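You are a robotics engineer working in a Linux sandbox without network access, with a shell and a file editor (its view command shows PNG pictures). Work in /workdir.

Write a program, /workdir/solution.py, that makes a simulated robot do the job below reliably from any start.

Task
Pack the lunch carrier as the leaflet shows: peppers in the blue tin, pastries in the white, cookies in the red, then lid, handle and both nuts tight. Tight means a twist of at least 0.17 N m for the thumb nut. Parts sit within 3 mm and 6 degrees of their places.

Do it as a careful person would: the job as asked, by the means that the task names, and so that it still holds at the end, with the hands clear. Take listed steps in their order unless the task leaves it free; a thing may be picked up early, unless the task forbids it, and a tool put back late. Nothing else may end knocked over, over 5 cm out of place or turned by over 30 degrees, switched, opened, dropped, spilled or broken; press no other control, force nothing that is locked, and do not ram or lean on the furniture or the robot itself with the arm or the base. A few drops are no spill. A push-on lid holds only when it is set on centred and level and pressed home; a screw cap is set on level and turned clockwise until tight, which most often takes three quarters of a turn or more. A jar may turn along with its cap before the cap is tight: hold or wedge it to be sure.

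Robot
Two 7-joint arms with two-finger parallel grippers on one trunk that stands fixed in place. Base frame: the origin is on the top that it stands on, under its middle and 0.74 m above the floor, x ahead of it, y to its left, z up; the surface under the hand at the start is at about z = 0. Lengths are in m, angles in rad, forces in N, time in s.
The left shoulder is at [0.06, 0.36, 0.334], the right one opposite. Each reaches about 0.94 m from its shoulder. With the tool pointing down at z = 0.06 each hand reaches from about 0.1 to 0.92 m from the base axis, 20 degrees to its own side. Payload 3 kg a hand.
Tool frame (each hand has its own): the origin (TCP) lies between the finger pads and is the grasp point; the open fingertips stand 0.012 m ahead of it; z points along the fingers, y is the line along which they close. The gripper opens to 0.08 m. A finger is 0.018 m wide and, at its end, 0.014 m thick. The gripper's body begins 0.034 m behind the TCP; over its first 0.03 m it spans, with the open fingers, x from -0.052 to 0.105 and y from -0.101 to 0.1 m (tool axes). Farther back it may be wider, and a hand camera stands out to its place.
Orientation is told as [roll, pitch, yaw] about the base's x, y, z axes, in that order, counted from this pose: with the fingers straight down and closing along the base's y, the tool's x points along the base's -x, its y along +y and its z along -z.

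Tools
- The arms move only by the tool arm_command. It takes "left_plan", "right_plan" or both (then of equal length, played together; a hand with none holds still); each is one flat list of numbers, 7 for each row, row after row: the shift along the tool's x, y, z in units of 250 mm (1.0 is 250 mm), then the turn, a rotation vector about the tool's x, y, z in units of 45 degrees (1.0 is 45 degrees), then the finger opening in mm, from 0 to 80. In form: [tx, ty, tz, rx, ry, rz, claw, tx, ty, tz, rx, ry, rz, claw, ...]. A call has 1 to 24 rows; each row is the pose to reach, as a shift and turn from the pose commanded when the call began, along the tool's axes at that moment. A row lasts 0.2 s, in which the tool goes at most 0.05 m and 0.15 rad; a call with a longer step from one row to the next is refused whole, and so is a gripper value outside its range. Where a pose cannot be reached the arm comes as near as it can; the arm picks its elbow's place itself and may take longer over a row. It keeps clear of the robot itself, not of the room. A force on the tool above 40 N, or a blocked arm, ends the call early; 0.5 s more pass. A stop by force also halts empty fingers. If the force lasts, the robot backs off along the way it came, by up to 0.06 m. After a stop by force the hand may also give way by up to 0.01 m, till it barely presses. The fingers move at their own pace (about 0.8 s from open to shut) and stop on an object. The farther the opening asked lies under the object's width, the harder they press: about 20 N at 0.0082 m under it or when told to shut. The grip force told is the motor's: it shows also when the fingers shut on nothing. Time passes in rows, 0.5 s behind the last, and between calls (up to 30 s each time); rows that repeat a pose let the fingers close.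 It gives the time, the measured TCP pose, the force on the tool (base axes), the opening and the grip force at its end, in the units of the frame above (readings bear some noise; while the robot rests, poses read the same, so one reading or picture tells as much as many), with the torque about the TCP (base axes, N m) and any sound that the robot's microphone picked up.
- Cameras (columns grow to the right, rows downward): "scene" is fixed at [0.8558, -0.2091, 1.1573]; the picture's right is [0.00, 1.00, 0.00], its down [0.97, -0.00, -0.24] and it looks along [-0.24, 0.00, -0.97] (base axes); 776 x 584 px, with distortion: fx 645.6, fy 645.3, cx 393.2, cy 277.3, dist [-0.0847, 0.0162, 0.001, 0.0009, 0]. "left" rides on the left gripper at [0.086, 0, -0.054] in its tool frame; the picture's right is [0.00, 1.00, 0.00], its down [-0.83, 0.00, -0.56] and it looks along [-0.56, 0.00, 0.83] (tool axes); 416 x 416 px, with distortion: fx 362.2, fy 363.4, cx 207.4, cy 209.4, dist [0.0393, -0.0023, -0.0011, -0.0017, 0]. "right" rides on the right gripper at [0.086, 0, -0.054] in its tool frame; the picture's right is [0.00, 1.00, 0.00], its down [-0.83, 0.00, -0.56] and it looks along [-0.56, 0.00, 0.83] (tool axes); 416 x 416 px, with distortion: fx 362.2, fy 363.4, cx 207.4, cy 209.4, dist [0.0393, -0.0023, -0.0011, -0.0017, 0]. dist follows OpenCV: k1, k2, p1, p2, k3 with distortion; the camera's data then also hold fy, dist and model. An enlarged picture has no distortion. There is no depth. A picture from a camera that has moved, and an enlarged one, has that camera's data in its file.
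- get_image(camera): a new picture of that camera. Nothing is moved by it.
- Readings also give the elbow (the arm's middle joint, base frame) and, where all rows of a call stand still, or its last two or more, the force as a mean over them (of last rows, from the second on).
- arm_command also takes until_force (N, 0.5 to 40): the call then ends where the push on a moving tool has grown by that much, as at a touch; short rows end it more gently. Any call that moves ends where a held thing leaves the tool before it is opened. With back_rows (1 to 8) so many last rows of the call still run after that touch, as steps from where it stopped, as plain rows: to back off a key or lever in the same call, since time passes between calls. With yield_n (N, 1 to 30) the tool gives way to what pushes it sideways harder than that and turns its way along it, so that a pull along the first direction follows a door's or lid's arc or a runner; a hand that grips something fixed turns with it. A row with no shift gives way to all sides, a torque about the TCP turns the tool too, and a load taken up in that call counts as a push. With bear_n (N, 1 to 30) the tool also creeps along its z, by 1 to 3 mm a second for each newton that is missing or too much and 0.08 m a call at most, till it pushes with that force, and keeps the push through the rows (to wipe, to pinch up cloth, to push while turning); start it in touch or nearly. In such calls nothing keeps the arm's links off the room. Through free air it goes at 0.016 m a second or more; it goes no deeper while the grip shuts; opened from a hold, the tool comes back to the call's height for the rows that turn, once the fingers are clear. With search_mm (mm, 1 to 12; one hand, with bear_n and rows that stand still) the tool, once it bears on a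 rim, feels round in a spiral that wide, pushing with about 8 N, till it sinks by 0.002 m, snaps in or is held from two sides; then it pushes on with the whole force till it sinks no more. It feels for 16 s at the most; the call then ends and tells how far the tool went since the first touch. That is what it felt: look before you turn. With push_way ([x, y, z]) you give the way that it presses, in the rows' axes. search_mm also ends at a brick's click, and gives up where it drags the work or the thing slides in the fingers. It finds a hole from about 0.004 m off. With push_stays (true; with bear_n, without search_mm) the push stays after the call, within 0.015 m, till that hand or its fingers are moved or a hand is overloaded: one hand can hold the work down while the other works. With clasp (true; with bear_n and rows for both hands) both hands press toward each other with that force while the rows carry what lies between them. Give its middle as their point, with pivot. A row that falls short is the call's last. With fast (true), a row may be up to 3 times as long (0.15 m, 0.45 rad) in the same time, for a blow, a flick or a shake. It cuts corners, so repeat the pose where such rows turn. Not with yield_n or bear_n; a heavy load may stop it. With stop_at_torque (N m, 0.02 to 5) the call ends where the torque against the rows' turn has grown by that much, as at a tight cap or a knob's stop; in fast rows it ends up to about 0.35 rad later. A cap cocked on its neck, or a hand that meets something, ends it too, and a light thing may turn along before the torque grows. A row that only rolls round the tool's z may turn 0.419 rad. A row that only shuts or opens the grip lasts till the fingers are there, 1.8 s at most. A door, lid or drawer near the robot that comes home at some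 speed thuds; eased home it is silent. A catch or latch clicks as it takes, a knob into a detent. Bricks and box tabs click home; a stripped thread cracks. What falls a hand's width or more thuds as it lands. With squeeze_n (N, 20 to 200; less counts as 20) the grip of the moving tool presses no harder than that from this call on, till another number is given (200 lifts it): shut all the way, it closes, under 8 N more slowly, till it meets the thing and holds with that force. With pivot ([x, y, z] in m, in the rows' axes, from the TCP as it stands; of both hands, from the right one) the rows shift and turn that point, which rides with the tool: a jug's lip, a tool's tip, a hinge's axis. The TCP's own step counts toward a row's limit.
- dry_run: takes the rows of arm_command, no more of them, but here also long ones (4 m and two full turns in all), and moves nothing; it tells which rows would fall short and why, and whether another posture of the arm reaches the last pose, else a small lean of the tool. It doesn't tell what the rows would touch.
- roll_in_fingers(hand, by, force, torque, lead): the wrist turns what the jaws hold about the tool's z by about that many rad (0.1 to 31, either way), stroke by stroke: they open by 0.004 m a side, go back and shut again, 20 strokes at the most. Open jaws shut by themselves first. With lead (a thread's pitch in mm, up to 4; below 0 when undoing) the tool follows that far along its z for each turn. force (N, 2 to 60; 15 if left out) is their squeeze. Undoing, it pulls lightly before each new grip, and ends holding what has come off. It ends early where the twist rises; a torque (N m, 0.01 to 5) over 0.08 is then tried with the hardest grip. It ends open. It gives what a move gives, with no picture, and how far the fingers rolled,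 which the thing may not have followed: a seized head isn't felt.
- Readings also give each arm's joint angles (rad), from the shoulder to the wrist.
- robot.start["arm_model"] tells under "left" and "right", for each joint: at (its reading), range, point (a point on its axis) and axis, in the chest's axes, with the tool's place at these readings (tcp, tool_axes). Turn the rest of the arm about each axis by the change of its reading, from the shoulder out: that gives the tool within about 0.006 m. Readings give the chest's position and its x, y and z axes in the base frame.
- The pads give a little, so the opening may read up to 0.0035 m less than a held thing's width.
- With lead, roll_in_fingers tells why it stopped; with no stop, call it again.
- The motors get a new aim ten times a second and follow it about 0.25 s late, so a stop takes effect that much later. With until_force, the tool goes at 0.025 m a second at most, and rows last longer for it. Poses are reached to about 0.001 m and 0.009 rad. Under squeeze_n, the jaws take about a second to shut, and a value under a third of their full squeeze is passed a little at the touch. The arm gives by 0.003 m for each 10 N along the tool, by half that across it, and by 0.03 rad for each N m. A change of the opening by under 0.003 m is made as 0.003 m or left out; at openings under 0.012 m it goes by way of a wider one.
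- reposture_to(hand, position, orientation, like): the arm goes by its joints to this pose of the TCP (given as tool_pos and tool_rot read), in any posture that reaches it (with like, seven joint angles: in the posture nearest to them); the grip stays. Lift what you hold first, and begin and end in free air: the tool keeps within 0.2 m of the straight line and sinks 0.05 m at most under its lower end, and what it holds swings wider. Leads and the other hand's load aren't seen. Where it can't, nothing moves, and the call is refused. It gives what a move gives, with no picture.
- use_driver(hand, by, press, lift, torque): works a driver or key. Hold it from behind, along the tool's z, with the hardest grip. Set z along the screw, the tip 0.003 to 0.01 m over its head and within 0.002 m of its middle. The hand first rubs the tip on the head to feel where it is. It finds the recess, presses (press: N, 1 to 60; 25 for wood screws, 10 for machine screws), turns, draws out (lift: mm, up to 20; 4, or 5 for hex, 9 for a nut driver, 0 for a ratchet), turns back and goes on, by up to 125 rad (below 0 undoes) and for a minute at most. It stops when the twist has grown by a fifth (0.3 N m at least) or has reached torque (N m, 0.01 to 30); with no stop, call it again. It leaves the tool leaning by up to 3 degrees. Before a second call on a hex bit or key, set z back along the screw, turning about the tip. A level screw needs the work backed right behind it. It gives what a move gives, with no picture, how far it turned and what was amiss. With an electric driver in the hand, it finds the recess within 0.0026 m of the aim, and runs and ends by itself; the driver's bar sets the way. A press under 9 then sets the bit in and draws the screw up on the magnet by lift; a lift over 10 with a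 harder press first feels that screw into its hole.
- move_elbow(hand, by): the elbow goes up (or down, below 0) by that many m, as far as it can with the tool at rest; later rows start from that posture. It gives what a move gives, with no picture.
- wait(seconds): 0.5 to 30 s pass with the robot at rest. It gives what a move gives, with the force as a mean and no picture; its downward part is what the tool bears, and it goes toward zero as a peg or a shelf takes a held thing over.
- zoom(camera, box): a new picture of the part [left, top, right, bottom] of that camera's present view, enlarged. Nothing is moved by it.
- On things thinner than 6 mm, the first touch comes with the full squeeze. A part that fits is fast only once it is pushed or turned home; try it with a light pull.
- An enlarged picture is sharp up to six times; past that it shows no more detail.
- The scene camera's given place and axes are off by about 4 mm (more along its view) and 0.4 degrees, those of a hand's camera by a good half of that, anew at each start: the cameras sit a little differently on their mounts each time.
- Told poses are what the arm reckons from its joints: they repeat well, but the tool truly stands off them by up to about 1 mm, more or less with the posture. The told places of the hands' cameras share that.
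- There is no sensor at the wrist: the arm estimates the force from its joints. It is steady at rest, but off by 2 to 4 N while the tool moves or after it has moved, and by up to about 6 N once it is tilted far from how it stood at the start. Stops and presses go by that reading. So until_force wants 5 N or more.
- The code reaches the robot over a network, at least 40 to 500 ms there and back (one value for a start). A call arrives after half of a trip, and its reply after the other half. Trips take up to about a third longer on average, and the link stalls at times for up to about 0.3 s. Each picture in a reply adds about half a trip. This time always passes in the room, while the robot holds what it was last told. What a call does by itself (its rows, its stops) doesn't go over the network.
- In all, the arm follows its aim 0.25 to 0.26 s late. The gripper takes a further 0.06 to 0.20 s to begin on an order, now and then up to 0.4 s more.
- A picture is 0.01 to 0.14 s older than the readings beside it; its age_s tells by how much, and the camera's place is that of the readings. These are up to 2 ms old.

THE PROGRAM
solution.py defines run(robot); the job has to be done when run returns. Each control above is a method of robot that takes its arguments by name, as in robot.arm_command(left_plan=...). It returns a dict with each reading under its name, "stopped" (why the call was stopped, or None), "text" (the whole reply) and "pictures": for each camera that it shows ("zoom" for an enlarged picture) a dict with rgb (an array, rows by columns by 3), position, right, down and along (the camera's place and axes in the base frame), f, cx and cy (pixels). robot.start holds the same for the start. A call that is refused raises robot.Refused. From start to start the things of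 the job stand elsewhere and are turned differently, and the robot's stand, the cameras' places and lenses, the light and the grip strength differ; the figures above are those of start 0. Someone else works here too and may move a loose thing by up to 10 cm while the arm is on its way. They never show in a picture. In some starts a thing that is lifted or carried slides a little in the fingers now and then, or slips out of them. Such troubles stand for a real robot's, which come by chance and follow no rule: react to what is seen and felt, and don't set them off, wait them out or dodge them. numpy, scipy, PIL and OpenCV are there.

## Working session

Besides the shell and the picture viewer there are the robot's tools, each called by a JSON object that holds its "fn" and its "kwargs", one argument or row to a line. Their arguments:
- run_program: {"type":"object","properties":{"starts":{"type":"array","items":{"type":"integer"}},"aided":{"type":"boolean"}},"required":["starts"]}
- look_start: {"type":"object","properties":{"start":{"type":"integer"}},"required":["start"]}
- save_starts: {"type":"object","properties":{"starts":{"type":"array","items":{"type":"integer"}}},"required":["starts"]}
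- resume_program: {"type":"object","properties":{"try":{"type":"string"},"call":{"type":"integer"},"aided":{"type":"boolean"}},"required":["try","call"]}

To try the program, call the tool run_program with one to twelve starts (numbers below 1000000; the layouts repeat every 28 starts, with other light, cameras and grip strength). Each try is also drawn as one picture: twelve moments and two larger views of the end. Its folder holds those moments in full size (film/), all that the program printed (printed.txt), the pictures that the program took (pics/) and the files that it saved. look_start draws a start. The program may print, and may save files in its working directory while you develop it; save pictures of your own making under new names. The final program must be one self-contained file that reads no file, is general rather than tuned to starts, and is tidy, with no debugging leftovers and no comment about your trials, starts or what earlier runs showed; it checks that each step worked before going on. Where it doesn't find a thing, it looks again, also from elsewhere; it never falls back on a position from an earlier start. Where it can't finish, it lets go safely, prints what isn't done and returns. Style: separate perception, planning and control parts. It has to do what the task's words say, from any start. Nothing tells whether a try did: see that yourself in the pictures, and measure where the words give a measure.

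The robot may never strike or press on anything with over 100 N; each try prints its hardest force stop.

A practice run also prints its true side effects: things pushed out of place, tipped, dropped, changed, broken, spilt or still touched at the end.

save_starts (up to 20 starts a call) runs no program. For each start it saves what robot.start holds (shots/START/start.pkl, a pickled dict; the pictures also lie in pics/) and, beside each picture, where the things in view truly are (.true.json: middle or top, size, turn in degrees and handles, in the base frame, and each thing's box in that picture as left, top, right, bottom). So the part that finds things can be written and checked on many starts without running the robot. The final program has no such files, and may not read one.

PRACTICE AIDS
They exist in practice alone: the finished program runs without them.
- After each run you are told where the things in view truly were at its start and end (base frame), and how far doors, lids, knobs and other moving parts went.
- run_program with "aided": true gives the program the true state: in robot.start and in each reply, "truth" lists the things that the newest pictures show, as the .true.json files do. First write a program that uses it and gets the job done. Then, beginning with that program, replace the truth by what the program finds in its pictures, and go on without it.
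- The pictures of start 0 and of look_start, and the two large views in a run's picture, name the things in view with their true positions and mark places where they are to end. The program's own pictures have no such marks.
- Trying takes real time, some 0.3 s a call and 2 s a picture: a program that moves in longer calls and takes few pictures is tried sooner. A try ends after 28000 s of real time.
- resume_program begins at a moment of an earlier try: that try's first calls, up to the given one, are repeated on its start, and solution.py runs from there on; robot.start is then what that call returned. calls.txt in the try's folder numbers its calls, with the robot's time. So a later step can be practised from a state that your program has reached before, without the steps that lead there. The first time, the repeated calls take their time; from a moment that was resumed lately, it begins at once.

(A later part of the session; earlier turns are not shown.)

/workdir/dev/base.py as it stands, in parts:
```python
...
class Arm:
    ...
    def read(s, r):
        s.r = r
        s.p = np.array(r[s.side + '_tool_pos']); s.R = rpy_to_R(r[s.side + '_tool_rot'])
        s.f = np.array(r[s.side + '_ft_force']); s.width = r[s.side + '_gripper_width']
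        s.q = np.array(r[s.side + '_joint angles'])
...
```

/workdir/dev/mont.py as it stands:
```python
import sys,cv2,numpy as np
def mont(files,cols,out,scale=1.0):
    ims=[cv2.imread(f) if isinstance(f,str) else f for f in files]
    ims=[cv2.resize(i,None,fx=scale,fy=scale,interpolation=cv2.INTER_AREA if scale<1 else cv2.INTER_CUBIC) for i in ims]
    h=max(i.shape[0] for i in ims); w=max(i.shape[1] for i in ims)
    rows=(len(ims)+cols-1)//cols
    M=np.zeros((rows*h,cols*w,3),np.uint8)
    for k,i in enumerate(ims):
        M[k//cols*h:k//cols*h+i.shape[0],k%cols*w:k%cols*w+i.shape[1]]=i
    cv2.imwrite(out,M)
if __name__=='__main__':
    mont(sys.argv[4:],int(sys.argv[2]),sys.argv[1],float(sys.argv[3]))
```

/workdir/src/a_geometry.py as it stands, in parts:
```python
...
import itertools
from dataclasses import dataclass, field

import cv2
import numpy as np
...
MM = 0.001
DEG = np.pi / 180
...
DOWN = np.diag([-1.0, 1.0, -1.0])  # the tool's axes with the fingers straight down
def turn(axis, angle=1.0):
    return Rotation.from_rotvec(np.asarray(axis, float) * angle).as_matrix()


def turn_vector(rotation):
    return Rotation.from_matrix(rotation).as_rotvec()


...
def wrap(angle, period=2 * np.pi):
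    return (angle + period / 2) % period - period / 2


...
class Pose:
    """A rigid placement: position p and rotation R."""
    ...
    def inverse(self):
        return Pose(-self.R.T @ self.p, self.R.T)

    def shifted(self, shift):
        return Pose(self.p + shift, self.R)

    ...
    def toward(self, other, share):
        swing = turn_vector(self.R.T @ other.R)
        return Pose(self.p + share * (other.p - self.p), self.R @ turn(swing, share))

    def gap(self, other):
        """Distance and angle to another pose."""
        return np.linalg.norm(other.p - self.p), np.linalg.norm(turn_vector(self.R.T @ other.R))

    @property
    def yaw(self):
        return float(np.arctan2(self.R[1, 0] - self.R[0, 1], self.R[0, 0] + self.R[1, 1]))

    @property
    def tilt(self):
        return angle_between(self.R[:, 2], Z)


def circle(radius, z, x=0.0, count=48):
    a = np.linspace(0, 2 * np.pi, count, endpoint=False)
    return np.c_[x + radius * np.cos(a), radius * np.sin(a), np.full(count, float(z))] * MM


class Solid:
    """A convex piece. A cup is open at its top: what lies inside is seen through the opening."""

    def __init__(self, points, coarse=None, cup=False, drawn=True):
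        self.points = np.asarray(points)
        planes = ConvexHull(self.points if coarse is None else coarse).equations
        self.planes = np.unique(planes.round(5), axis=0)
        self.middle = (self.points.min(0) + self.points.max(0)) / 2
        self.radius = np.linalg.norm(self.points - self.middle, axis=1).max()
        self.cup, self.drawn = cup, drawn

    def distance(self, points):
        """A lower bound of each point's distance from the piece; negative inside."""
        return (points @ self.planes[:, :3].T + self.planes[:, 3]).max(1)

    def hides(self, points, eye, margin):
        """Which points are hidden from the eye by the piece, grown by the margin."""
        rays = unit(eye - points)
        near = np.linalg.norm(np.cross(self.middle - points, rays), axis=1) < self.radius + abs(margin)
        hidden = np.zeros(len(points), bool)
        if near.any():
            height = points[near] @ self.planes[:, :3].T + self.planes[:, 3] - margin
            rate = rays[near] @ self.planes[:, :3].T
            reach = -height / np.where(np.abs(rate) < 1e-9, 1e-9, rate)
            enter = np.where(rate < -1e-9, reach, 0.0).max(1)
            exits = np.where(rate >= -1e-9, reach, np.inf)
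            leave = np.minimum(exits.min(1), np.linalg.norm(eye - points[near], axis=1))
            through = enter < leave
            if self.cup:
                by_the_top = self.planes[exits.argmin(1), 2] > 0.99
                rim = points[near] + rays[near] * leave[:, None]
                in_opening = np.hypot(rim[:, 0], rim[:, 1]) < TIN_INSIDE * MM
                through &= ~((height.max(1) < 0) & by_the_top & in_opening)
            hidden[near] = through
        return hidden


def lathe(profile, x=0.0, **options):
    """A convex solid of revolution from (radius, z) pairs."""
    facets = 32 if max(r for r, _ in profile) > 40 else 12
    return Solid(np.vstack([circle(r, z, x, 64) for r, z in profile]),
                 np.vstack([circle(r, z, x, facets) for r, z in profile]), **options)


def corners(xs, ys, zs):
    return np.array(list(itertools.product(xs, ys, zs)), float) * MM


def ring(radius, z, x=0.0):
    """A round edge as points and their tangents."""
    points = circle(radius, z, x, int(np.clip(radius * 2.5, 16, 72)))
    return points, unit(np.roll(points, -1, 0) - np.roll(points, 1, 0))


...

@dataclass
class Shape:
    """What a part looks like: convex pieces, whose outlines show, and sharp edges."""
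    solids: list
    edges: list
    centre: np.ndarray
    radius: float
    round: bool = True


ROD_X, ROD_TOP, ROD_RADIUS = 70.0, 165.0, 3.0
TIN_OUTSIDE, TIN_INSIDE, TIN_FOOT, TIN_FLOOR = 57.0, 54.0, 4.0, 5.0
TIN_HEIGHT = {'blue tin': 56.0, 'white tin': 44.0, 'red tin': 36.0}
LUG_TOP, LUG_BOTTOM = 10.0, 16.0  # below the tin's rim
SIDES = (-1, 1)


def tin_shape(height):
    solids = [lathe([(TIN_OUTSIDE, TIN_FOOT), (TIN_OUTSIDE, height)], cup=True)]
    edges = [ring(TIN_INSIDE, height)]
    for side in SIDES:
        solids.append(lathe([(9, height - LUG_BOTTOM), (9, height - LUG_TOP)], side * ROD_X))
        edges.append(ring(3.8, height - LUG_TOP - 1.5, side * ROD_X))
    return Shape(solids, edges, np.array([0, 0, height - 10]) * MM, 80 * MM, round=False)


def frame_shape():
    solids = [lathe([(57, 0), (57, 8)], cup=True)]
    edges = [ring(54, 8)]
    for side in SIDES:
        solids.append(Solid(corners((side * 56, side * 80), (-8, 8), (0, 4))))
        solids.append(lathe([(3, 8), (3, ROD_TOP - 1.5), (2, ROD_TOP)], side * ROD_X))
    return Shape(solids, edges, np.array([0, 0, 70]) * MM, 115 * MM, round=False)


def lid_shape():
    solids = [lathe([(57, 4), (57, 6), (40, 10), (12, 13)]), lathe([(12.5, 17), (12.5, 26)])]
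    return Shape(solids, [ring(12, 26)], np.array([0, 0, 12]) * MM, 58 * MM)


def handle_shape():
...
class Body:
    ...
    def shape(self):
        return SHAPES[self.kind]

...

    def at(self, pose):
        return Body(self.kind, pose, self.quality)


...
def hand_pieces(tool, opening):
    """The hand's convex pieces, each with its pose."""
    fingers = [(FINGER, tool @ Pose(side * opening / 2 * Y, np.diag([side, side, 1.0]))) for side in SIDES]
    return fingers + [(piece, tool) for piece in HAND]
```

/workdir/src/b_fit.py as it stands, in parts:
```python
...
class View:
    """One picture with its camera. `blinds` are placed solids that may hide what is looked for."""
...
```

```bash
cd /workdir; grep -l dry runs/*/calls.txt dev/*.py; grep -h -i -E "short|dry|reach" runs/*/printed.txt | cut -c1-600 | head -20; grep -n -A6 dry dev/e*.py | head -40
```

```text
SHORT right stopped in row 3 (right hand): the force on the tool changed by as much as was asked; the commanded pose now lies on the row's line, as far along as the tool got [ 0.60789241 -0.46966407  0.054     ] [ 0.6086 -0.4713  0.0592] ['chest position: [-0.0001, 0.0, 0.334]', 'chest axes: [[1.0, 0.0, 0.0], [0.0, 1.0, 0.0], [0.0, 0.0, 1.0]]', "stopped in row 3 (right hand): the force on the tool changed by as much as was asked; the commanded pose now lies on the row's line, as far along as the tool got"]
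SHORT right stopped in row 3 (right hand): the force on the tool changed by as much as was asked; the commanded pose now lies on the row's line, as far along as the tool got [ 0.66909379 -0.64099693  0.042     ] [ 0.6703 -0.6392  0.0476] ['chest position: [-0.0001, 0.0, 0.334]', 'chest axes: [[1.0, 0.0, 0.0], [0.0, 1.0, 0.0], [0.0, 0.0, 1.0]]', "stopped in row 3 (right hand): the force on the tool changed by as much as was asked; the commanded pose now lies on the row's line, as far along as the tool got"]
SHORT right None [ 0.36635286 -0.4637748   0.189     ] [ 0.3648 -0.4636  0.1851] ["right joints allow a turn about the tool's z of: [2.967, -4.189]", 'chest position: [-0.0002, 0.0, 0.334]', 'chest axes: [[1.0, -0.0001, 0.0], [0.0001, 1.0, 0.0], [0.0, 0.0, 1.0]]']
SHORT right stopped in row 3 (right hand): the force on the tool changed by as much as was asked; the commanded pose now lies on the row's line, as far along as the tool got [ 0.36635286 -0.4637748   0.034     ] [ 0.3658 -0.4632  0.039 ] ['chest position: [-0.0001, 0.0, 0.334]', 'chest axes: [[1.0, 0.0, 0.0], [0.0, 1.0, 0.0], [0.0, 0.0, 1.0]]', "stopped in row 3 (right hand): the force on the tool changed by as much as was asked; the commanded pose now lies on the row's line, as far along as the tool got"]
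SHORT right stopped in row 4 (right hand): the force on the tool changed by as much as was asked; the commanded pose now lies on the row's line, as far along as the tool got [ 0.398 -0.55   0.032] [ 0.3974 -0.5501  0.0375] ['chest position: [-0.0001, 0.0, 0.334]', 'chest axes: [[1.0, 0.0, 0.0], [0.0, 1.0, 0.0], [0.0, 0.0, 1.0]]', "stopped in row 4 (right hand): the force on the tool changed by as much as was asked; the commanded pose now lies on the row's line, as far along as the tool got"]
```

```bash
cd /workdir; python3 dev/mont.py v/a.png 4 1.0 runs/008_start22/pics/00[2-9]*.png runs/008_start22/pics/010*.png runs/008_start10/pics/002*.png runs/008_start10/pics/009*.png; ls runs/008_start22/pics
```

```text
000_left.json
000_left.png
000_right.json
000_right.png
000_scene.json
000_scene.png
002_left.json
002_left.png
003_right.json
003_right.png
006_left.json
006_left.png
007_zoom.json
007_zoom.png
009_left.json
009_left.png
010_zoom.json
010_zoom.png
```

View /workdir/v/a.png

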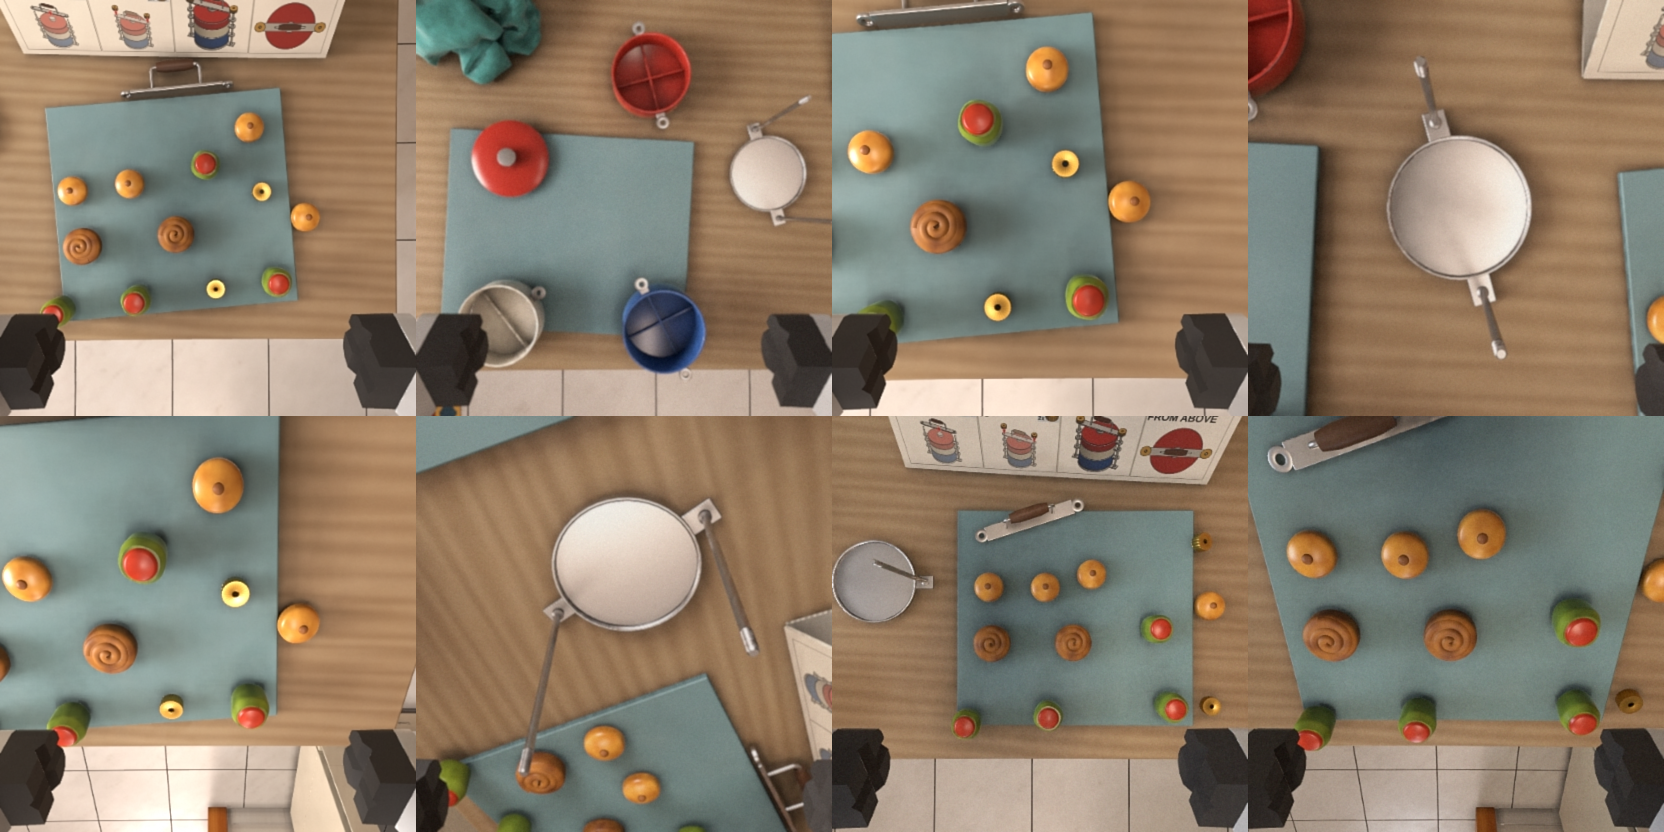

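```bash
cd /workdir; python3 - <<'EOF'
s = open('src/a_geometry.py').read()
a = s.index('@dataclass\nclass Shape'); b = s.index('@dataclass\nclass Body')
s = s[:a] + '''@dataclass
class Shape:
    """What a part looks like: convex pieces, whose outlines show, and sharp edges."""
    solids: list
    edges: list
    centre: np.ndarray
    radius: float
    round: bool = True

    @cached_property
    def skin(self):
        return np.vstack([solid.skin() for solid in self.solids])


ROD_X, ROD_TOP = 70.0, 165.0
TIN_OUTSIDE, TIN_INSIDE, TIN_FOOT, TIN_FLOOR, DIVIDER_TOP = 57.0, 54.6, 5.0, 3.0, 14.8
TIN_HEIGHT = {'blue tin': 56.0, 'white tin': 44.0, 'red tin': 36.0}
LUG_TOP, LUG_BOTTOM = 10.0, 16.0  # below the tin's rim
SIDES = (-1, 1)


def tin_shape(height, crossed):
    solids = [lathe([(TIN_OUTSIDE, TIN_FOOT), (TIN_OUTSIDE, height - 0.2)], floor=TIN_FLOOR),
              Solid(corners((-1.4, 1.4), (-53, 53), (TIN_FLOOR, DIVIDER_TOP)), drawn=False)]
    if crossed:
        solids.append(Solid(corners((-53, 53), (-1.4, 1.4), (TIN_FLOOR, DIVIDER_TOP)), drawn=False))
    edges = [ring(TIN_OUTSIDE, height - 0.2)]
    for side in SIDES:
        solids.append(lathe([(9, height - LUG_BOTTOM), (9, height - LUG_TOP)], side * ROD_X))
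        edges.append(ring(3.8, height - LUG_TOP, side * ROD_X))
    return Shape(solids, edges, np.array([0, 0, height - 10]) * MM, 80 * MM, round=False)


def frame_shape():
    solids = [lathe([(57, 0), (57, 9.3)], floor=4.5)]
    for side in SIDES:
        solids.append(Solid(corners((side * 56, side * 79.5), (-8.75, 8.75), (0, 4))))
        solids.append(lathe([(3, 8), (3, ROD_TOP - 1.5), (2, ROD_TOP)], side * ROD_X))
    return Shape(solids, [ring(57, 9.3)], np.array([0, 0, 75]) * MM, 115 * MM, round=False)


def lid_shape():
    solids = [lathe([(57, 5), (57, 7), (40, 11), (12, 13)]), lathe([(12.7, 17), (12.7, 25.5), (12.3, 26)])]
    return Shape(solids, [ring(12.5, 26)], np.array([0, 0, 12]) * MM, 58 * MM)


def handle_shape():
    grip = np.vstack([circle(r, x, count=16) for r, x in ((6, -25.7), (7.75, -13), (7.75, 13), (6, 25.7))])
    solids = [Solid(corners((-63.5, 63.5), (-10, 10), (0, 3.8))), Solid(grip @ turn(Y, np.pi / 2).T + Z * 36.2 * MM)]
    edges = []
    for side in SIDES:
        solids.append(lathe([(9, 0), (9, 3.8)], side * ROD_X))
        solids.append(lathe([(2, 4), (2, 32)], side * 34))
        edges.append(ring(3.7, 3.8, side * ROD_X))
    return Shape(solids, edges, np.array([0, 0, 14]) * MM, 80 * MM, round=False)


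def round_shape(profiles, edges):
    solids = [lathe(profile) for profile in profiles]
    top = max(z for profile in profiles for _, z in profile)
    radius = max(np.hypot(r, z - top / 2) for profile in profiles for r, z in profile)
    return Shape(solids, [ring(r, z) for r, z in edges], Z * top / 2 * MM, radius * MM)


SHAPES = {
    'frame': frame_shape(),
    'lid': lid_shape(),
    'handle': handle_shape(),
    **{name: tin_shape(height, name != 'white tin') for name, height in TIN_HEIGHT.items()},
    'pepper': round_shape([[(11, 0), (18.2, 6), (19.6, 27), (15.75, 37)], [(13.6, 37), (12, 40), (4, 41.4)]], []),
    'pastry': round_shape([[(21, 0), (25, 4.25), (25, 15.5), (22.5, 19), (15, 21.2)]], []),
    'cookie': round_shape([[(16, 0), (20, 4), (20, 10.5), (16, 16), (6, 19.5)], [(4.5, 19), (4, 21), (1, 22)]], []),
    'nut': round_shape([[(12.3, 0), (12.3, 12)]], [(12.2, 12), (3.2, 12)]),
}


''' + s[b:]
s = s.replace("from dataclasses import dataclass, field\n", "from dataclasses import dataclass\nfrom functools import cached_property\n")
s = s.replace('''"""A convex piece. A cup is open at its top: what lies inside is seen through the opening."""

    def __init__(self, points, coarse=None, cup=False, drawn=True):''', '''"""A convex piece. With a floor it is a cup, open at its top: what lies inside is seen through the opening."""

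    def __init__(self, points, coarse=None, floor=None, drawn=True):''')
s = s.replace("self.cup, self.drawn = cup, drawn", "self.floor, self.drawn = floor, drawn")
s = s.replace("            if self.cup:\n", "            if self.floor is not None:\n")
s = s.replace("through &= ~((height.max(1) < 0) & by_the_top & in_opening)", "through &= ~(by_the_top & in_opening & (np.hypot(points[near, 0], points[near, 1]) < TIN_OUTSIDE * MM))")
s = s.replace('''    def hides(self, points, eye, margin):''', '''    def skin(self, spacing=4 * MM):
        """Points all over the surface; of a cup, over the inside of its wall too and not over its opening."""
        spans = [np.linspace(a, b, int((b - a) / spacing) + 2) for a, b in zip(self.points.min(0), self.points.max(0))]
        grid = np.stack(np.meshgrid(*spans), -1).reshape(-1, 3)
        heights = grid @ self.planes[:, :3].T + self.planes[:, 3]
        depth = heights.max(1, keepdims=True)
        points = (grid - depth * self.planes[heights.argmax(1), :3])[np.abs(depth[:, 0]) < spacing / 2]
        points = np.vstack([points, self.points[::2]])
        if self.floor is not None:
            rim = circle(TIN_INSIDE, self.points[:, 2].max() / MM, count=120)
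            points = np.vstack([points[np.hypot(points[:, 0], points[:, 1]) > TIN_INSIDE * MM], rim])
        return points

    def hides(self, points, eye, margin):''')
s = s.replace('''@dataclass
class Body:''', '''@dataclass(eq=False)
class Body:''')
s = s.replace('''    def at(self, pose):
        return Body(self.kind, pose, self.quality)
''', '''    @property
    def skin(self):
        return self.pose(self.shape.skin)

    def at(self, pose):
        return Body(self.kind, pose, self.quality)
''')
open('src/a_geometry.py','w').write(s)
EOF
cat > dev/t4.py <<'EOF'
from lib import *
for k,s in SHAPES.items(): print(k, len(s.skin), end='; ')
print()
def clearance(tool, opening, points):
    return min(solid.distance(pose.inverse()(points)).min() for solid, pose in hand_pieces(tool, opening))
frame = Body('frame', Pose())
for food, tin, z0, h, r, places in (('pepper','blue tin',4.5,33,19.6,[(22.7,22.7),(-22.7,22.7),(22.7,-22.7),(-22.7,-22.7)]),
    ('pastry','white tin',55.5,20,25,[(27.7,0),(-27.7,0)]),('cookie','red tin',94.5,17.5,20,[(22.7,22.7),(-22.7,22.7),(22.7,-22.7),(-22.7,-22.7)])):
    T = Body(tin, Pose((0,0,z0*MM)))
    pts = np.vstack([frame.skin, T.skin]+[Body(food, Pose(np.r_[p, z0+3]*MM)).skin for p in places[1:]])
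    p = np.r_[places[0], z0+3]*MM
    out = np.arctan2(p[1], p[0])
    print(food)
    for cam in (1,-1):
      for lean in (0,10,15,20,25,30):
        row=[]
        for inw in (0,4):
            R = turn(Z,out) @ turn(Y,-lean*DEG) @ turn(Z, np.pi*(cam>0)) @ DOWN
            res=None
            for drop in np.arange(0,130,1.0):
                tool = Pose(p + Z*(h+drop)*MM - inw*MM*turn(Z,out)[:,0], R)
                if clearance(tool,(2*r+4)*MM,pts)>1.2*MM: res=drop;break
            up = min(clearance(tool.shifted(Z*d*MM),(2*r+4)*MM,frame.skin) for d in range(0,140,10))
            row.append((res, round(up/MM,1)))
        print('  cam','out' if cam>0 else 'in ', lean, row)
EOF
python3 dev/t4.py
```

```text
frame 1656; lid 2144; handle 1214; blue tin 2336; white tin 1808; red tin 1836; pepper 754; pastry 596; cookie 592; nut 252; 
pepper
  cam out 0 [(np.float64(92.0), np.float64(1.5)), (np.float64(92.0), np.float64(1.5))]
  cam out 10 [(np.float64(78.0), np.float64(1.2)), (np.float64(27.0), np.float64(4.0))]
  cam out 15 [(np.float64(32.0), np.float64(4.8)), (np.float64(26.0), np.float64(8.7))]
  cam out 20 [(np.float64(31.0), np.float64(6.8)), (np.float64(30.0), np.float64(8.9))]
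  cam out 25 [(np.float64(31.0), np.float64(6.4)), (np.float64(29.0), np.float64(1.9))]
  cam out 30 [(np.float64(42.0), np.float64(1.4)), (np.float64(53.0), np.float64(1.7))]
  cam in  0 [(np.float64(92.0), np.float64(1.5)), (np.float64(92.0), np.float64(1.5))]
  cam in  10 [(np.float64(78.0), np.float64(1.2)), (np.float64(27.0), np.float64(4.0))]
  cam in  15 [(np.float64(32.0), np.float64(4.8)), (np.float64(26.0), np.float64(8.7))]
  cam in  20 [(np.float64(31.0), np.float64(6.8)), (np.float64(30.0), np.float64(8.9))]
  cam in  25 [(np.float64(31.0), np.float64(6.4)), (np.float64(29.0), np.float64(1.9))]
  cam in  30 [(np.float64(42.0), np.float64(1.4)), (np.float64(53.0), np.float64(1.7))]
pastry
  cam out 0 [(np.float64(34.0), np.float64(16.1)), (np.float64(29.0), np.float64(17.9))]
  cam out 10 [(np.float64(33.0), np.float64(25.8)), (np.float64(33.0), np.float64(25.4))]
  cam out 15 [(np.float64(33.0), np.float64(25.0)), (np.float64(32.0), np.float64(20.9))]
  cam out 20 [(np.float64(33.0), np.float64(18.2)), (np.float64(31.0), np.float64(13.8))]
  cam out 25 [(np.float64(32.0), np.float64(10.4)), (np.float64(31.0), np.float64(7.4))]
  cam out 30 [(np.float64(32.0), np.float64(7.5)), (np.float64(30.0), np.float64(4.3))]
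  cam in  0 [(np.float64(47.0), np.float64(1.5)), (np.float64(47.0), np.float64(1.5))]
  cam in  10 [(np.float64(55.0), np.float64(1.9)), (np.float64(51.0), np.float64(1.8))]
  cam in  15 [(np.float64(60.0), np.float64(1.2)), (np.float64(56.0), np.float64(1.6))]
  cam in  20 [(np.float64(67.0), np.float64(1.7)), (np.float64(61.0), np.float64(1.5))]
  cam in  25 [(np.float64(73.0), np.float64(1.4)), (np.float64(66.0), np.float64(1.2))]
  cam in  30 [(np.float64(81.0), np.float64(1.6)), (np.float64(72.0), np.float64(1.3))]
cookie
  cam out 0 [(np.float64(29.0), np.float64(4.1)), (np.float64(20.0), np.float64(4.0))]
  cam out 10 [(np.float64(28.0), np.float64(6.2)), (np.float64(24.0), np.float64(9.1))]
  cam out 15 [(np.float64(27.0), np.float64(6.5)), (np.float64(26.0), np.float64(8.9))]
  cam out 20 [(np.float64(27.0), np.float64(6.6)), (np.float64(25.0), np.float64(8.7))]
  cam out 25 [(np.float64(26.0), np.float64(7.0)), (np.float64(25.0), np.float64(8.7))]
  cam out 30 [(np.float64(26.0), np.float64(7.1)), (np.float64(24.0), np.float64(8.8))]
  cam in  0 [(np.float64(29.0), np.float64(4.1)), (np.float64(20.0), np.float64(4.0))]
  cam in  10 [(np.float64(28.0), np.float64(6.2)), (np.float64(24.0), np.float64(9.1))]
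  cam in  15 [(np.float64(27.0), np.float64(6.5)), (np.float64(26.0), np.float64(8.9))]
  cam in  20 [(np.float64(27.0), np.float64(6.6)), (np.float64(25.0), np.float64(8.7))]
  cam in  25 [(np.float64(26.0), np.float64(7.0)), (np.float64(25.0), np.float64(8.7))]
  cam in  30 [(np.float64(26.0), np.float64(7.1)), (np.float64(24.0), np.float64(8.8))]
```

```bash
cd /workdir; cat > src/e_control.py <<'EOF'

# ======================================================================================================
# Control: routes to arm commands
# ======================================================================================================

ROWS_PER_CALL = 24


class Arm:
    """One arm: its latest readings, its camera and what it carries."""

    def __init__(self, robot, side):
        self.robot, self.side = robot, side
        self.sign = 1 if side == 'left' else -1
        self.shoulder = np.array(robot.start['chest position']) + robot.start['arm_model'][side]['point'][0]
        self.lens = robot.start['pictures'][side]
        self.mount = Pose()
        self.other = None
        self.load = None  # the carried body, with its pose in the tool frame
        self.read(robot.start)
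        self.claw = self.opening

    def read(self, reply):
        angles = Rotation.from_euler('xyz', reply[f'{self.side}_tool_rot'])
        self.tool = Pose(reply[f'{self.side}_tool_pos'], angles.as_matrix() @ DOWN)
        self.opening = reply[f'{self.side}_gripper_width']
        self.squeeze = reply[f'{self.side}_gripper_force']
        self.force = np.array(reply[f'{self.side}_ft_force'])
        self.torque = np.array(reply[f'{self.side}_ft_torque'])
        self.joints = np.array(reply[f'{self.side}_joint angles'])

    @property
    def carried(self):
        return self.load and self.load.at(self.tool @ self.load.pose)

    def plan(self, route, claw=None):
        """A route's poses as rows, counted from where the tool stands. A number in a route sets the fingers."""
        rows, back, pose = [], self.tool.inverse(), self.tool
        claw = self.claw if claw is None else claw
        for item in route:
            pose, claw = (item, claw) if isinstance(item, Pose) else (pose, item)
            step = back @ pose
            rows.append([*step.p / 0.25, *turn_vector(step.R) / (45 * DEG), float(np.clip(claw / MM, 0, 80))])
        return rows

    def run(self, route, claw=None, **options):
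        """Play a route. Returns the last reply."""
        if claw is not None:
            self.claw = claw
        return play({self: route}, **options)

    def call(self, tool, **arguments):
        reply = getattr(self.robot, tool)(hand=self.side, **arguments)
        self.read(reply)
        return reply

    def blinds(self):
        """What of this arm may stand in a camera's way."""
        pieces = [(solid, pose, 2 * MM) for solid, pose in hand_pieces(self.tool, self.opening)]
        return pieces

    def look(self, centre=None, radius=None):
        """A picture from the hand's camera; enlarged round a ball, if one is given."""
        if centre is None:
            picture = self.robot.get_image(camera=self.side)['pictures'][self.side]
        else:
            seen = (self.tool @ CAMERA @ self.mount).inverse()(centre)
            depth, edge = max(seen[2], 0.03), min(self.lens['rgb'].shape[:2])
            half = np.clip(self.lens['f'] * radius / depth * np.linalg.norm(seen) / depth, edge / 12, edge / 2)
            middle = np.clip(seen[:2] / depth * self.lens['f'] + (self.lens['cx'], self.lens['cy']), half, edge - half)
            box = np.r_[middle - half, middle + half].round().astype(int).tolist()
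            picture = self.robot.zoom(camera=self.side, box=box)['pictures']['zoom']
        return View(picture, self.mount, self.blinds()[:2] + self.other.blinds())


def play(routes, **options):
    """Play the routes of one or both arms together, in as many calls as they need."""
    arms = list(routes)
    for first in range(0, max(len(route) for route in routes.values()), ROWS_PER_CALL):
        plans = {arm: arm.plan(routes[arm][first:first + ROWS_PER_CALL]) for arm in arms if routes[arm][first:]}
        count = max(len(rows) for rows in plans.values())
        flat = {f'{arm.side}_plan': np.ravel(rows + rows[-1:] * (count - len(rows))).tolist()
                for arm, rows in plans.items()}
        reply = arms[0].robot.arm_command(**flat, **options)
        for arm, rows in plans.items():
            arm.claw = rows[-1][-1] * MM
        for arm in (arms[0], arms[0].other):
            arm.read(reply)
        if reply['stopped']:
            break
    return reply
EOF
cat > src/d_plan.py <<'EOF'

# ======================================================================================================
# Planning: routes, viewpoints and grips
# ======================================================================================================

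ROW_SHIFT, ROW_TURN, ROW_ROLL = 0.047, 0.14, 0.41  # the most that a row may do


def attitude(heading, lean=0.0):
    """Tool axes for a hand whose camera faces along the heading; a positive lean swings the camera up."""
    return turn(Z, heading) @ turn(Y, lean) @ DOWN


def heading_of(tool):
    return Pose(R=tool.R @ DOWN).yaw


def eye_pose(target, distance, heading, slant):
    """The tool pose from which the camera looks at the target, by `slant` off the vertical."""
    axes = attitude(heading, CAMERA_TILT - slant)
    return Pose(target - distance * axes @ CAMERA.R[:, 2] - axes @ CAMERA_AT, axes)


def straight(start, *goals, pace=1.0):
    """Rows along straight lines through the goals."""
    route = []
    for goal in goals:
        distance, angle = start.gap(goal)
        count = int(max(distance / ROW_SHIFT, angle / ROW_TURN) / pace) + 1
        route += [start.toward(goal, (k + 1) / count) for k in range(count)]
        start = goal
    return route


def clearance(tool, opening, points):
    """How near the hand comes to the points."""
    if not len(points):
        return np.inf
    return min(solid.distance(pose.inverse()(points)).min() for solid, pose in hand_pieces(tool, opening))
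EOF
cat > dev/x1.py <<'EOF'

import json, pickle, time
np.set_printoptions(precision=4, suppress=True, linewidth=170)
KIND = {'carrier frame':'frame','blue food tin':'blue tin','white food tin':'white tin','red food tin':'red tin','stuffed pepper':'pepper','coiled pastry':'pastry','syrup cookie':'cookie','carrier lid':'lid','carrier handle':'handle','thumb nut':'nut'}
def truth_bodies(truth):
    out = []
    for t in truth:
        k = KIND.get(t['name'], 'nut' if 'nut' in t['name'] else None)
        if k and t['tilt'] < 2:
            z = min((0, 0.008), key=lambda v: abs(v - t['foot_top_z'][0]))
            out.append(Body(k, Pose([t['centre'][0], t['centre'][1], z], turn(Z, t['yaw'] * DEG))))
    return out
def fmt(b): return f"{b.kind} p={np.round(b.pose.p*1000,2)} yaw={b.pose.yaw/DEG:.2f} tilt={b.pose.tilt/DEG:.1f} q={b.quality:.2f}"
def tail(r, n=2): return ' | '.join(r['text'].splitlines()[-n:])
def calibrate(A, frame):
    az = np.arctan2(*(frame.centre - A.shoulder)[1::-1])
    views = []
    for h in (-80, 0, 80):
        A.run(straight(A.tool, eye_pose(frame.centre, 0.30, az + h * DEG, CAMERA_TILT)))
        views.append(A.look(frame.centre, 0.115))
    fit([frame], views, [RESTING], reach=8 * MM, mount_doubt=(2*MM,)*3 + (0.3*DEG,)*3)
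    A.mount = views[0].mount
    print(A.side, 'mount', A.mount.p / MM, turn_vector(A.mount.R) / DEG, fmt(frame), [v.slip for v in views])

def exp_finger(robot, L, R):
    # dry runs
    for lean, h in ((0, 0), (0, 130), (-50, 0), (50, 0)):
        goal = Pose((0.62, -0.1, 0.02), attitude(h * DEG, lean * DEG))
        r = robot.dry_run(left_plan=np.ravel(L.plan([L.tool.toward(goal, 0.5), goal])).tolist())
        print('DRY', {k: v for k, v in r.items() if k not in ('truth', 'pictures')})
    # finger profile against the table's front edge
    Rr = attitude(np.pi / 2)
    R.run(straight(R.tool, Pose((0.80, -0.30, 0.12), Rr)), claw=0)
    edge = None
    for depth in (4, 10, 16, 22, 28, 34, 40):
        x0 = 0.80 if edge is None else edge + 0.008
        R.run(straight(R.tool, Pose((x0, -0.30, R.tool.p[2]), Rr), Pose((x0, -0.30, (12 - depth) * MM), Rr)))
        r = R.run(straight(R.tool, R.tool.shifted(-X * (0.1 if edge is None else 0.02))), until_force=6)
        edge = R.tool.p[0]
        print('depth', depth, R.tool.p / MM, R.force, R.opening, r['stopped'] and r['stopped'][:30])
    R.run(straight(R.tool, R.tool.shifted(X * 0.02), Pose((0.78, -0.30, 0.2), Rr), Pose((0.5, -0.55, 0.3), DOWN)))
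    # leaning postures of the left arm
    for h in (0, 45, 90, 45, 0, -45, -90, -135, -180, -225):
        goal = Pose((0.47, -0.15, 0.24), attitude(h * DEG, 18 * DEG))
        r = L.run(straight(L.tool, goal))
        print(h, L.joints, np.round(L.tool.gap(goal), 4), r['time_s'], [v for k, v in r.items() if 'allow' in k])

def exp_nut(robot, L, R, bodies):
    frame = [b for b in bodies if b.kind == 'frame'][0]
    R.run(straight(R.tool, Pose((0.5, -0.55, 0.3), DOWN)))
    L.run(straight(L.tool, eye_pose(np.array([0.53, 0.15, 0]), 0.4, 0, 0.1)))
    t = robot.get_image(camera='left')['truth']
    nut = [b for b in truth_bodies(t) if b.kind == 'nut'][0]
    calibrate(L, frame)
    for h, last in ((0, False), (-90, True)):
        g = Pose(nut.pose.p + Z * 15 * MM, attitude(h * DEG))
        L.run(straight(L.tool, g.shifted(Z * (0.02 if last else 0.2)), g.shifted(Z * (0.02 if last else 0.06))), claw=0.04)
        v = L.look(nut.centre, 0.025)
        fit([nut], [v], [RESTING]); print(fmt(nut))
        g = Pose(nut.pose.p + Z * 15 * MM, attitude(h * DEG))
        L.run(straight(L.tool, g, pace=0.5) + [g, 0.0] + ([] if last else [0.04]))
        print('grip', L.opening, L.squeeze)
    held = nut.at(nut.pose)
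    rod = frame.pose(np.array([70, 0, 165]) * MM)
    h = frame.pose.yaw; h = wrap(h + 50 * DEG, np.pi) - 50 * DEG
    hover = Pose(rod + Z * (15 + 8) * MM, attitude(h))
    L.run(straight(L.tool, L.tool.shifted(Z * 0.2), hover.shifted(Z * 0.03), hover) + [hover])
    v = L.look(L.tool((0, 0, 0.015)), 0.03)
    held.pose = Pose(L.tool((0, 0, 0.015)))
    fit([held], [v], [(2*MM,2*MM,1*MM,0.05,0.05,0.05)], reach=2*MM); print('in hand', L.tool.inverse()(held.pose.p) / MM, fmt(held))
    r = L.run(straight(L.tool, L.tool.shifted(-Z * 0.016), pace=0.2), until_force=5)
    print('touch', L.tool.p / MM, rod / MM, L.force, r['stopped'])
    L.look(L.tool((0, 0, 0.015)), 0.03)
    for k in range(4):
        r = L.call('roll_in_fingers', by=(7, 31, 31, 10)[k], force=20, torque=0.25, lead=1.0)
        print('roll', r['time_s'], L.tool.p / MM, heading_of(L.tool) / DEG, L.opening, L.force, L.torque, r['stopped'], tail(r, 3))
        L.look(L.tool((0, 0, 0.015)), 0.03)
        if k == 1: break

def exp_drop(robot, L, R, bodies, food, tin, drops):
    frame = [b for b in bodies if b.kind == 'frame'][0]
    T = [b for b in bodies if b.kind == tin][0]
    L.run(straight(L.tool, Pose((0.35, 0.6, 0.35), DOWN)))
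    calibrate(R, frame)
    items = sorted([b for b in bodies if b.kind == food], key=lambda b: b.pose.p[1])
    h, w = {'pepper': (33, 39.2), 'cookie': (17.5, 40), 'pastry': (20, 50)}[food]
    places = [(27.7, 0), (-27.7, 0)] if food == 'pastry' else [(22.7, 22.7), (-22.7, 22.7), (22.7, -22.7), (-22.7, -22.7)]
    heads = [wrap(np.arctan2(*(T.pose.R @ np.r_[p, 0])[1::-1]) + np.pi - 45 * DEG) + 45 * DEG for p in places]
    order = np.argsort([abs(wrap(a - 45 * DEG)) for a in heads])
    for item, k, drop in zip(items, order, drops):
        g = Pose(item.pose.p + Z * h * MM, attitude(30 * DEG, 17 * DEG))
        pre = g @ Pose((0, 0, -0.07))
        R.run(straight(R.tool, Pose((*R.tool.p[:2], 0.25), R.tool.R), Pose((*pre.p[:2], 0.25), g.R), pre), claw=(w + 18) * MM)
        v = R.look(item.centre, 0.04)
        fit([item], [v], [RESTING]); print(fmt(item))
        g.p = item.pose.p + Z * h * MM
        R.run(straight(R.tool, g, pace=0.6) + [g])
        for under in (-1, 2, 5, 9) if drop == drops[0] else (4,):
            R.run([(w - under) * MM, (w - under) * MM]); print('under', under, R.opening, R.squeeze)
        held = item.at(R.tool.inverse() @ item.pose); held.pose.p -= Y * (held.pose(Z * 0.02)[1])
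        up = Pose(T.pose(np.r_[places[k], 150] * MM), attitude(heads[k], 17 * DEG))
        mid = Pose((*up.p[:2], 0.25), up.R)
        R.run(straight(R.tool, Pose((*R.tool.p[:2], 0.25), R.tool.R), mid, up) + [up])
        v = R.look(R.tool((0, 0, 0.008)), 0.035)
        now = held.at(R.tool @ held.pose); before = now.centre
        fit([now], [v], [(2*MM,2*MM,2*MM,0.1,0.1,0.1)], reach=2*MM); print('in hand shift', R.tool.R.T @ (now.centre - before) / MM, fmt(now))
        v = R.look(T.centre, 0.085); fit([T], [v], [RESTING], reach=3 * MM, scenery=[now]); print(fmt(T))
        target = T.pose(np.r_[places[k], 3 + drop] * MM)
        goal = R.tool.shifted(target - (R.tool @ held.pose).p)
        R.run(straight(R.tool, goal.shifted(Z * 0.02)))
        r = R.run(straight(R.tool, goal, pace=0.3), until_force=5); print('down', (R.tool.p - goal.p) / MM, R.force, r['stopped'] and 'STOP')
        R.run([(w + 3) * MM] * 2 + straight(R.tool, R.tool.shifted(Z * 0.1)))
        v = R.look(T.centre, 0.085); fit([T], [v], [RESTING], reach=3 * MM)
        out = Body(food, Pose(target - Z * drop * MM))
        v = R.look(out.centre, 0.04); fit([out], [v], [(3*MM,3*MM,0.5*MM,0.1,0.1,0.1)], scenery=[T])
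        print('DROP', drop, places[k], T.pose.inverse()(out.pose.p) / MM, fmt(out))

def run(robot):
    L, R = Arm(robot, 'left'), Arm(robot, 'right'); L.other, R.other = R, L
    bodies = truth_bodies(robot.start['truth'])
    key = round(robot.start['left_tool_pos'][0], 3)
    which = WHICH[min(WHICH, key=lambda k: abs(k - key))]
    if which == 'finger': exp_finger(robot, L, R)
    elif which == 'nut': exp_nut(robot, L, R, bodies)
    else: exp_drop(robot, L, R, bodies, *which)
EOF
python3 - <<'EOF'
import pickle,json
for i in (0,2,4,8,10,22):
    s=pickle.load(open(f'/workdir/shots/{i}/start.pkl','rb'))
    t=json.load(open(f'/workdir/shots/{i}/pics/000_scene.true.json'))['things']
    print(i,s['left_tool_pos'][0],[(a['name'].split()[-1][:3] if 'tin' not in a['name'] else a['name'][:3],a['centre'][0],a['centre'][1],a['tilt']) for a in t])
EOF
```

```text
0 0.6325 [('fra', 0.47, -0.183, 0), ('blu', 0.604, -0.414, 0), ('whi', 0.617, -0.621, 0), ('red', 0.377, -0.409, 0), ('pep', 0.638, -0.098, 86), ('pep', 0.564, -0.059, 0), ('pep', 0.562, 0.189, 0), ('pep', 0.544, 0.296, 86), ('pas', 0.565, 0.056, 0), ('pas', 0.397, 0.249, 0), ('coo', 0.48, -0.044, 0), ('coo', 0.479, 0.059, 0), ('coo', 0.494, 0.151, 0), ('coo', 0.477, 0.257, 0), ('lid', 0.398, -0.55, 0), ('han', 0.409, 0.06, 0)]
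2 0.5091 [('fra', 0.506, -0.17, 0), ('blu', 0.576, -0.423, 0), ('whi', 0.658, -0.619, 0), ('red', 0.341, -0.441, 6), ('pep', 0.656, -0.1, 86), ('pep', 0.657, 0.025, 0), ('pep', 0.631, 0.21, 0), ('pep', 0.653, 0.309, 86), ('pas', 0.542, -0.02, 0), ('pas', 0.555, 0.075, 0), ('coo', 0.478, -0.02, 0), ('coo', 0.478, 0.058, 0), ('coo', 0.412, 0.18, 0), ('coo', 0.401, 0.259, 0), ('lid', 0.39, -0.616, 0), ('han', 0.408, 0.06, 0)]
4 0.5392 [('fra', 0.539, -0.178, 0), ('blu', 0.636, -0.357, 0), ('whi', 0.647, -0.605, 0), ('red', 0.448, -0.393, 0), ('pep', 0.704, -0.048, 86), ('pep', 0.667, 0.244, 0), ('pep', 0.645, 0.07, 0), ('pep', 0.534, 0.328, 0), ('pas', 0.555, -0.015, 0), ('pas', 0.555, 0.075, 0), ('coo', 0.463, -0.028, 0), ('coo', 0.488, 0.05, 0), ('coo', 0.628, 0.153, 0), ('coo', 0.41, 0.259, 0), ('lid', 0.413, -0.58, 0), ('han', 0.408, 0.06, 0)]
8 0.5474 [('fra', 0.451, -0.14, 0), ('blu', 0.638, -0.343, 0), ('whi', 0.633, -0.627, 0), ('red', 0.384, -0.382, 0), ('pep', 0.664, -0.1, 86), ('pep', 0.7, 0.06, 86), ('pep', 0.65, 0.125, 0), ('pep', 0.643, 0.258, 0), ('pas', 0.577, -0.003, 0), ('pas', 0.41, 0.25, 0), ('coo', 0.478, -0.02, 0), ('coo', 0.458, 0.059, 0), ('coo', 0.571, 0.137, 0), ('coo', 0.54, 0.076, 0), ('lid', 0.424, -0.629, 0), ('han', 0.408, 0.06, 0)]
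10 0.4833 [('fra', 0.47, -0.08, 0), ('blu', 0.636, -0.246, 0), ('whi', 0.611, -0.514, 0), ('red', 0.403, -0.296, 0), ('pep', 0.662, 0.053, 0), ('pep', 0.651, 0.162, 0), ('pep', 0.639, 0.327, 0), ('pep', 0.535, 0.308, 0), ('pas', 0.555, 0.085, 0), ('pas', 0.554, 0.196, 0), ('coo', 0.478, 0.08, 0), ('coo', 0.478, 0.158, 0), ('coo', 0.46, 0.222, 0), ('coo', 0.503, 0.387, 0), ('lid', 0.411, -0.463, 0), ('han', 0.385, 0.136, 0)]
22 0.5516 [('fra', 0.419, -0.203, 0), ('blu', 0.64, -0.367, 0), ('whi', 0.634, -0.599, 0), ('red', 0.276, -0.382, 0), ('pep', 0.67, -0.051, 0), ('pep', 0.655, 0.054, 0), ('pep', 0.474, 0.148, 0), ('pep', 0.631, 0.243, 0), ('pas', 0.583, -0.022, 0), ('pas', 0.567, 0.107, 0), ('coo', 0.507, -0.036, 0), ('coo', 0.497, 0.043, 0), ('coo', 0.545, 0.288, 9), ('coo', 0.42, 0.209, 0), ('lid', 0.396, -0.592, 0), ('han', 0.347, 0.107, 94)]
```

```bash
cd /workdir; cat >> dev/x1.py <<'EOF'
WHICH = {0.6325: 'nut', 0.5091: 'finger', 0.4833: ('pepper', 'blue tin', (30, 22, 30)), 0.5474: ('cookie', 'red tin', (26, 18, 26)), 0.5392: ('pastry', 'white tin', (32, 24))}
EOF
cat src/[a-e]_*.py dev/x1.py > solution.py; python3 -c "import solution"
```

```text
(no output)
```

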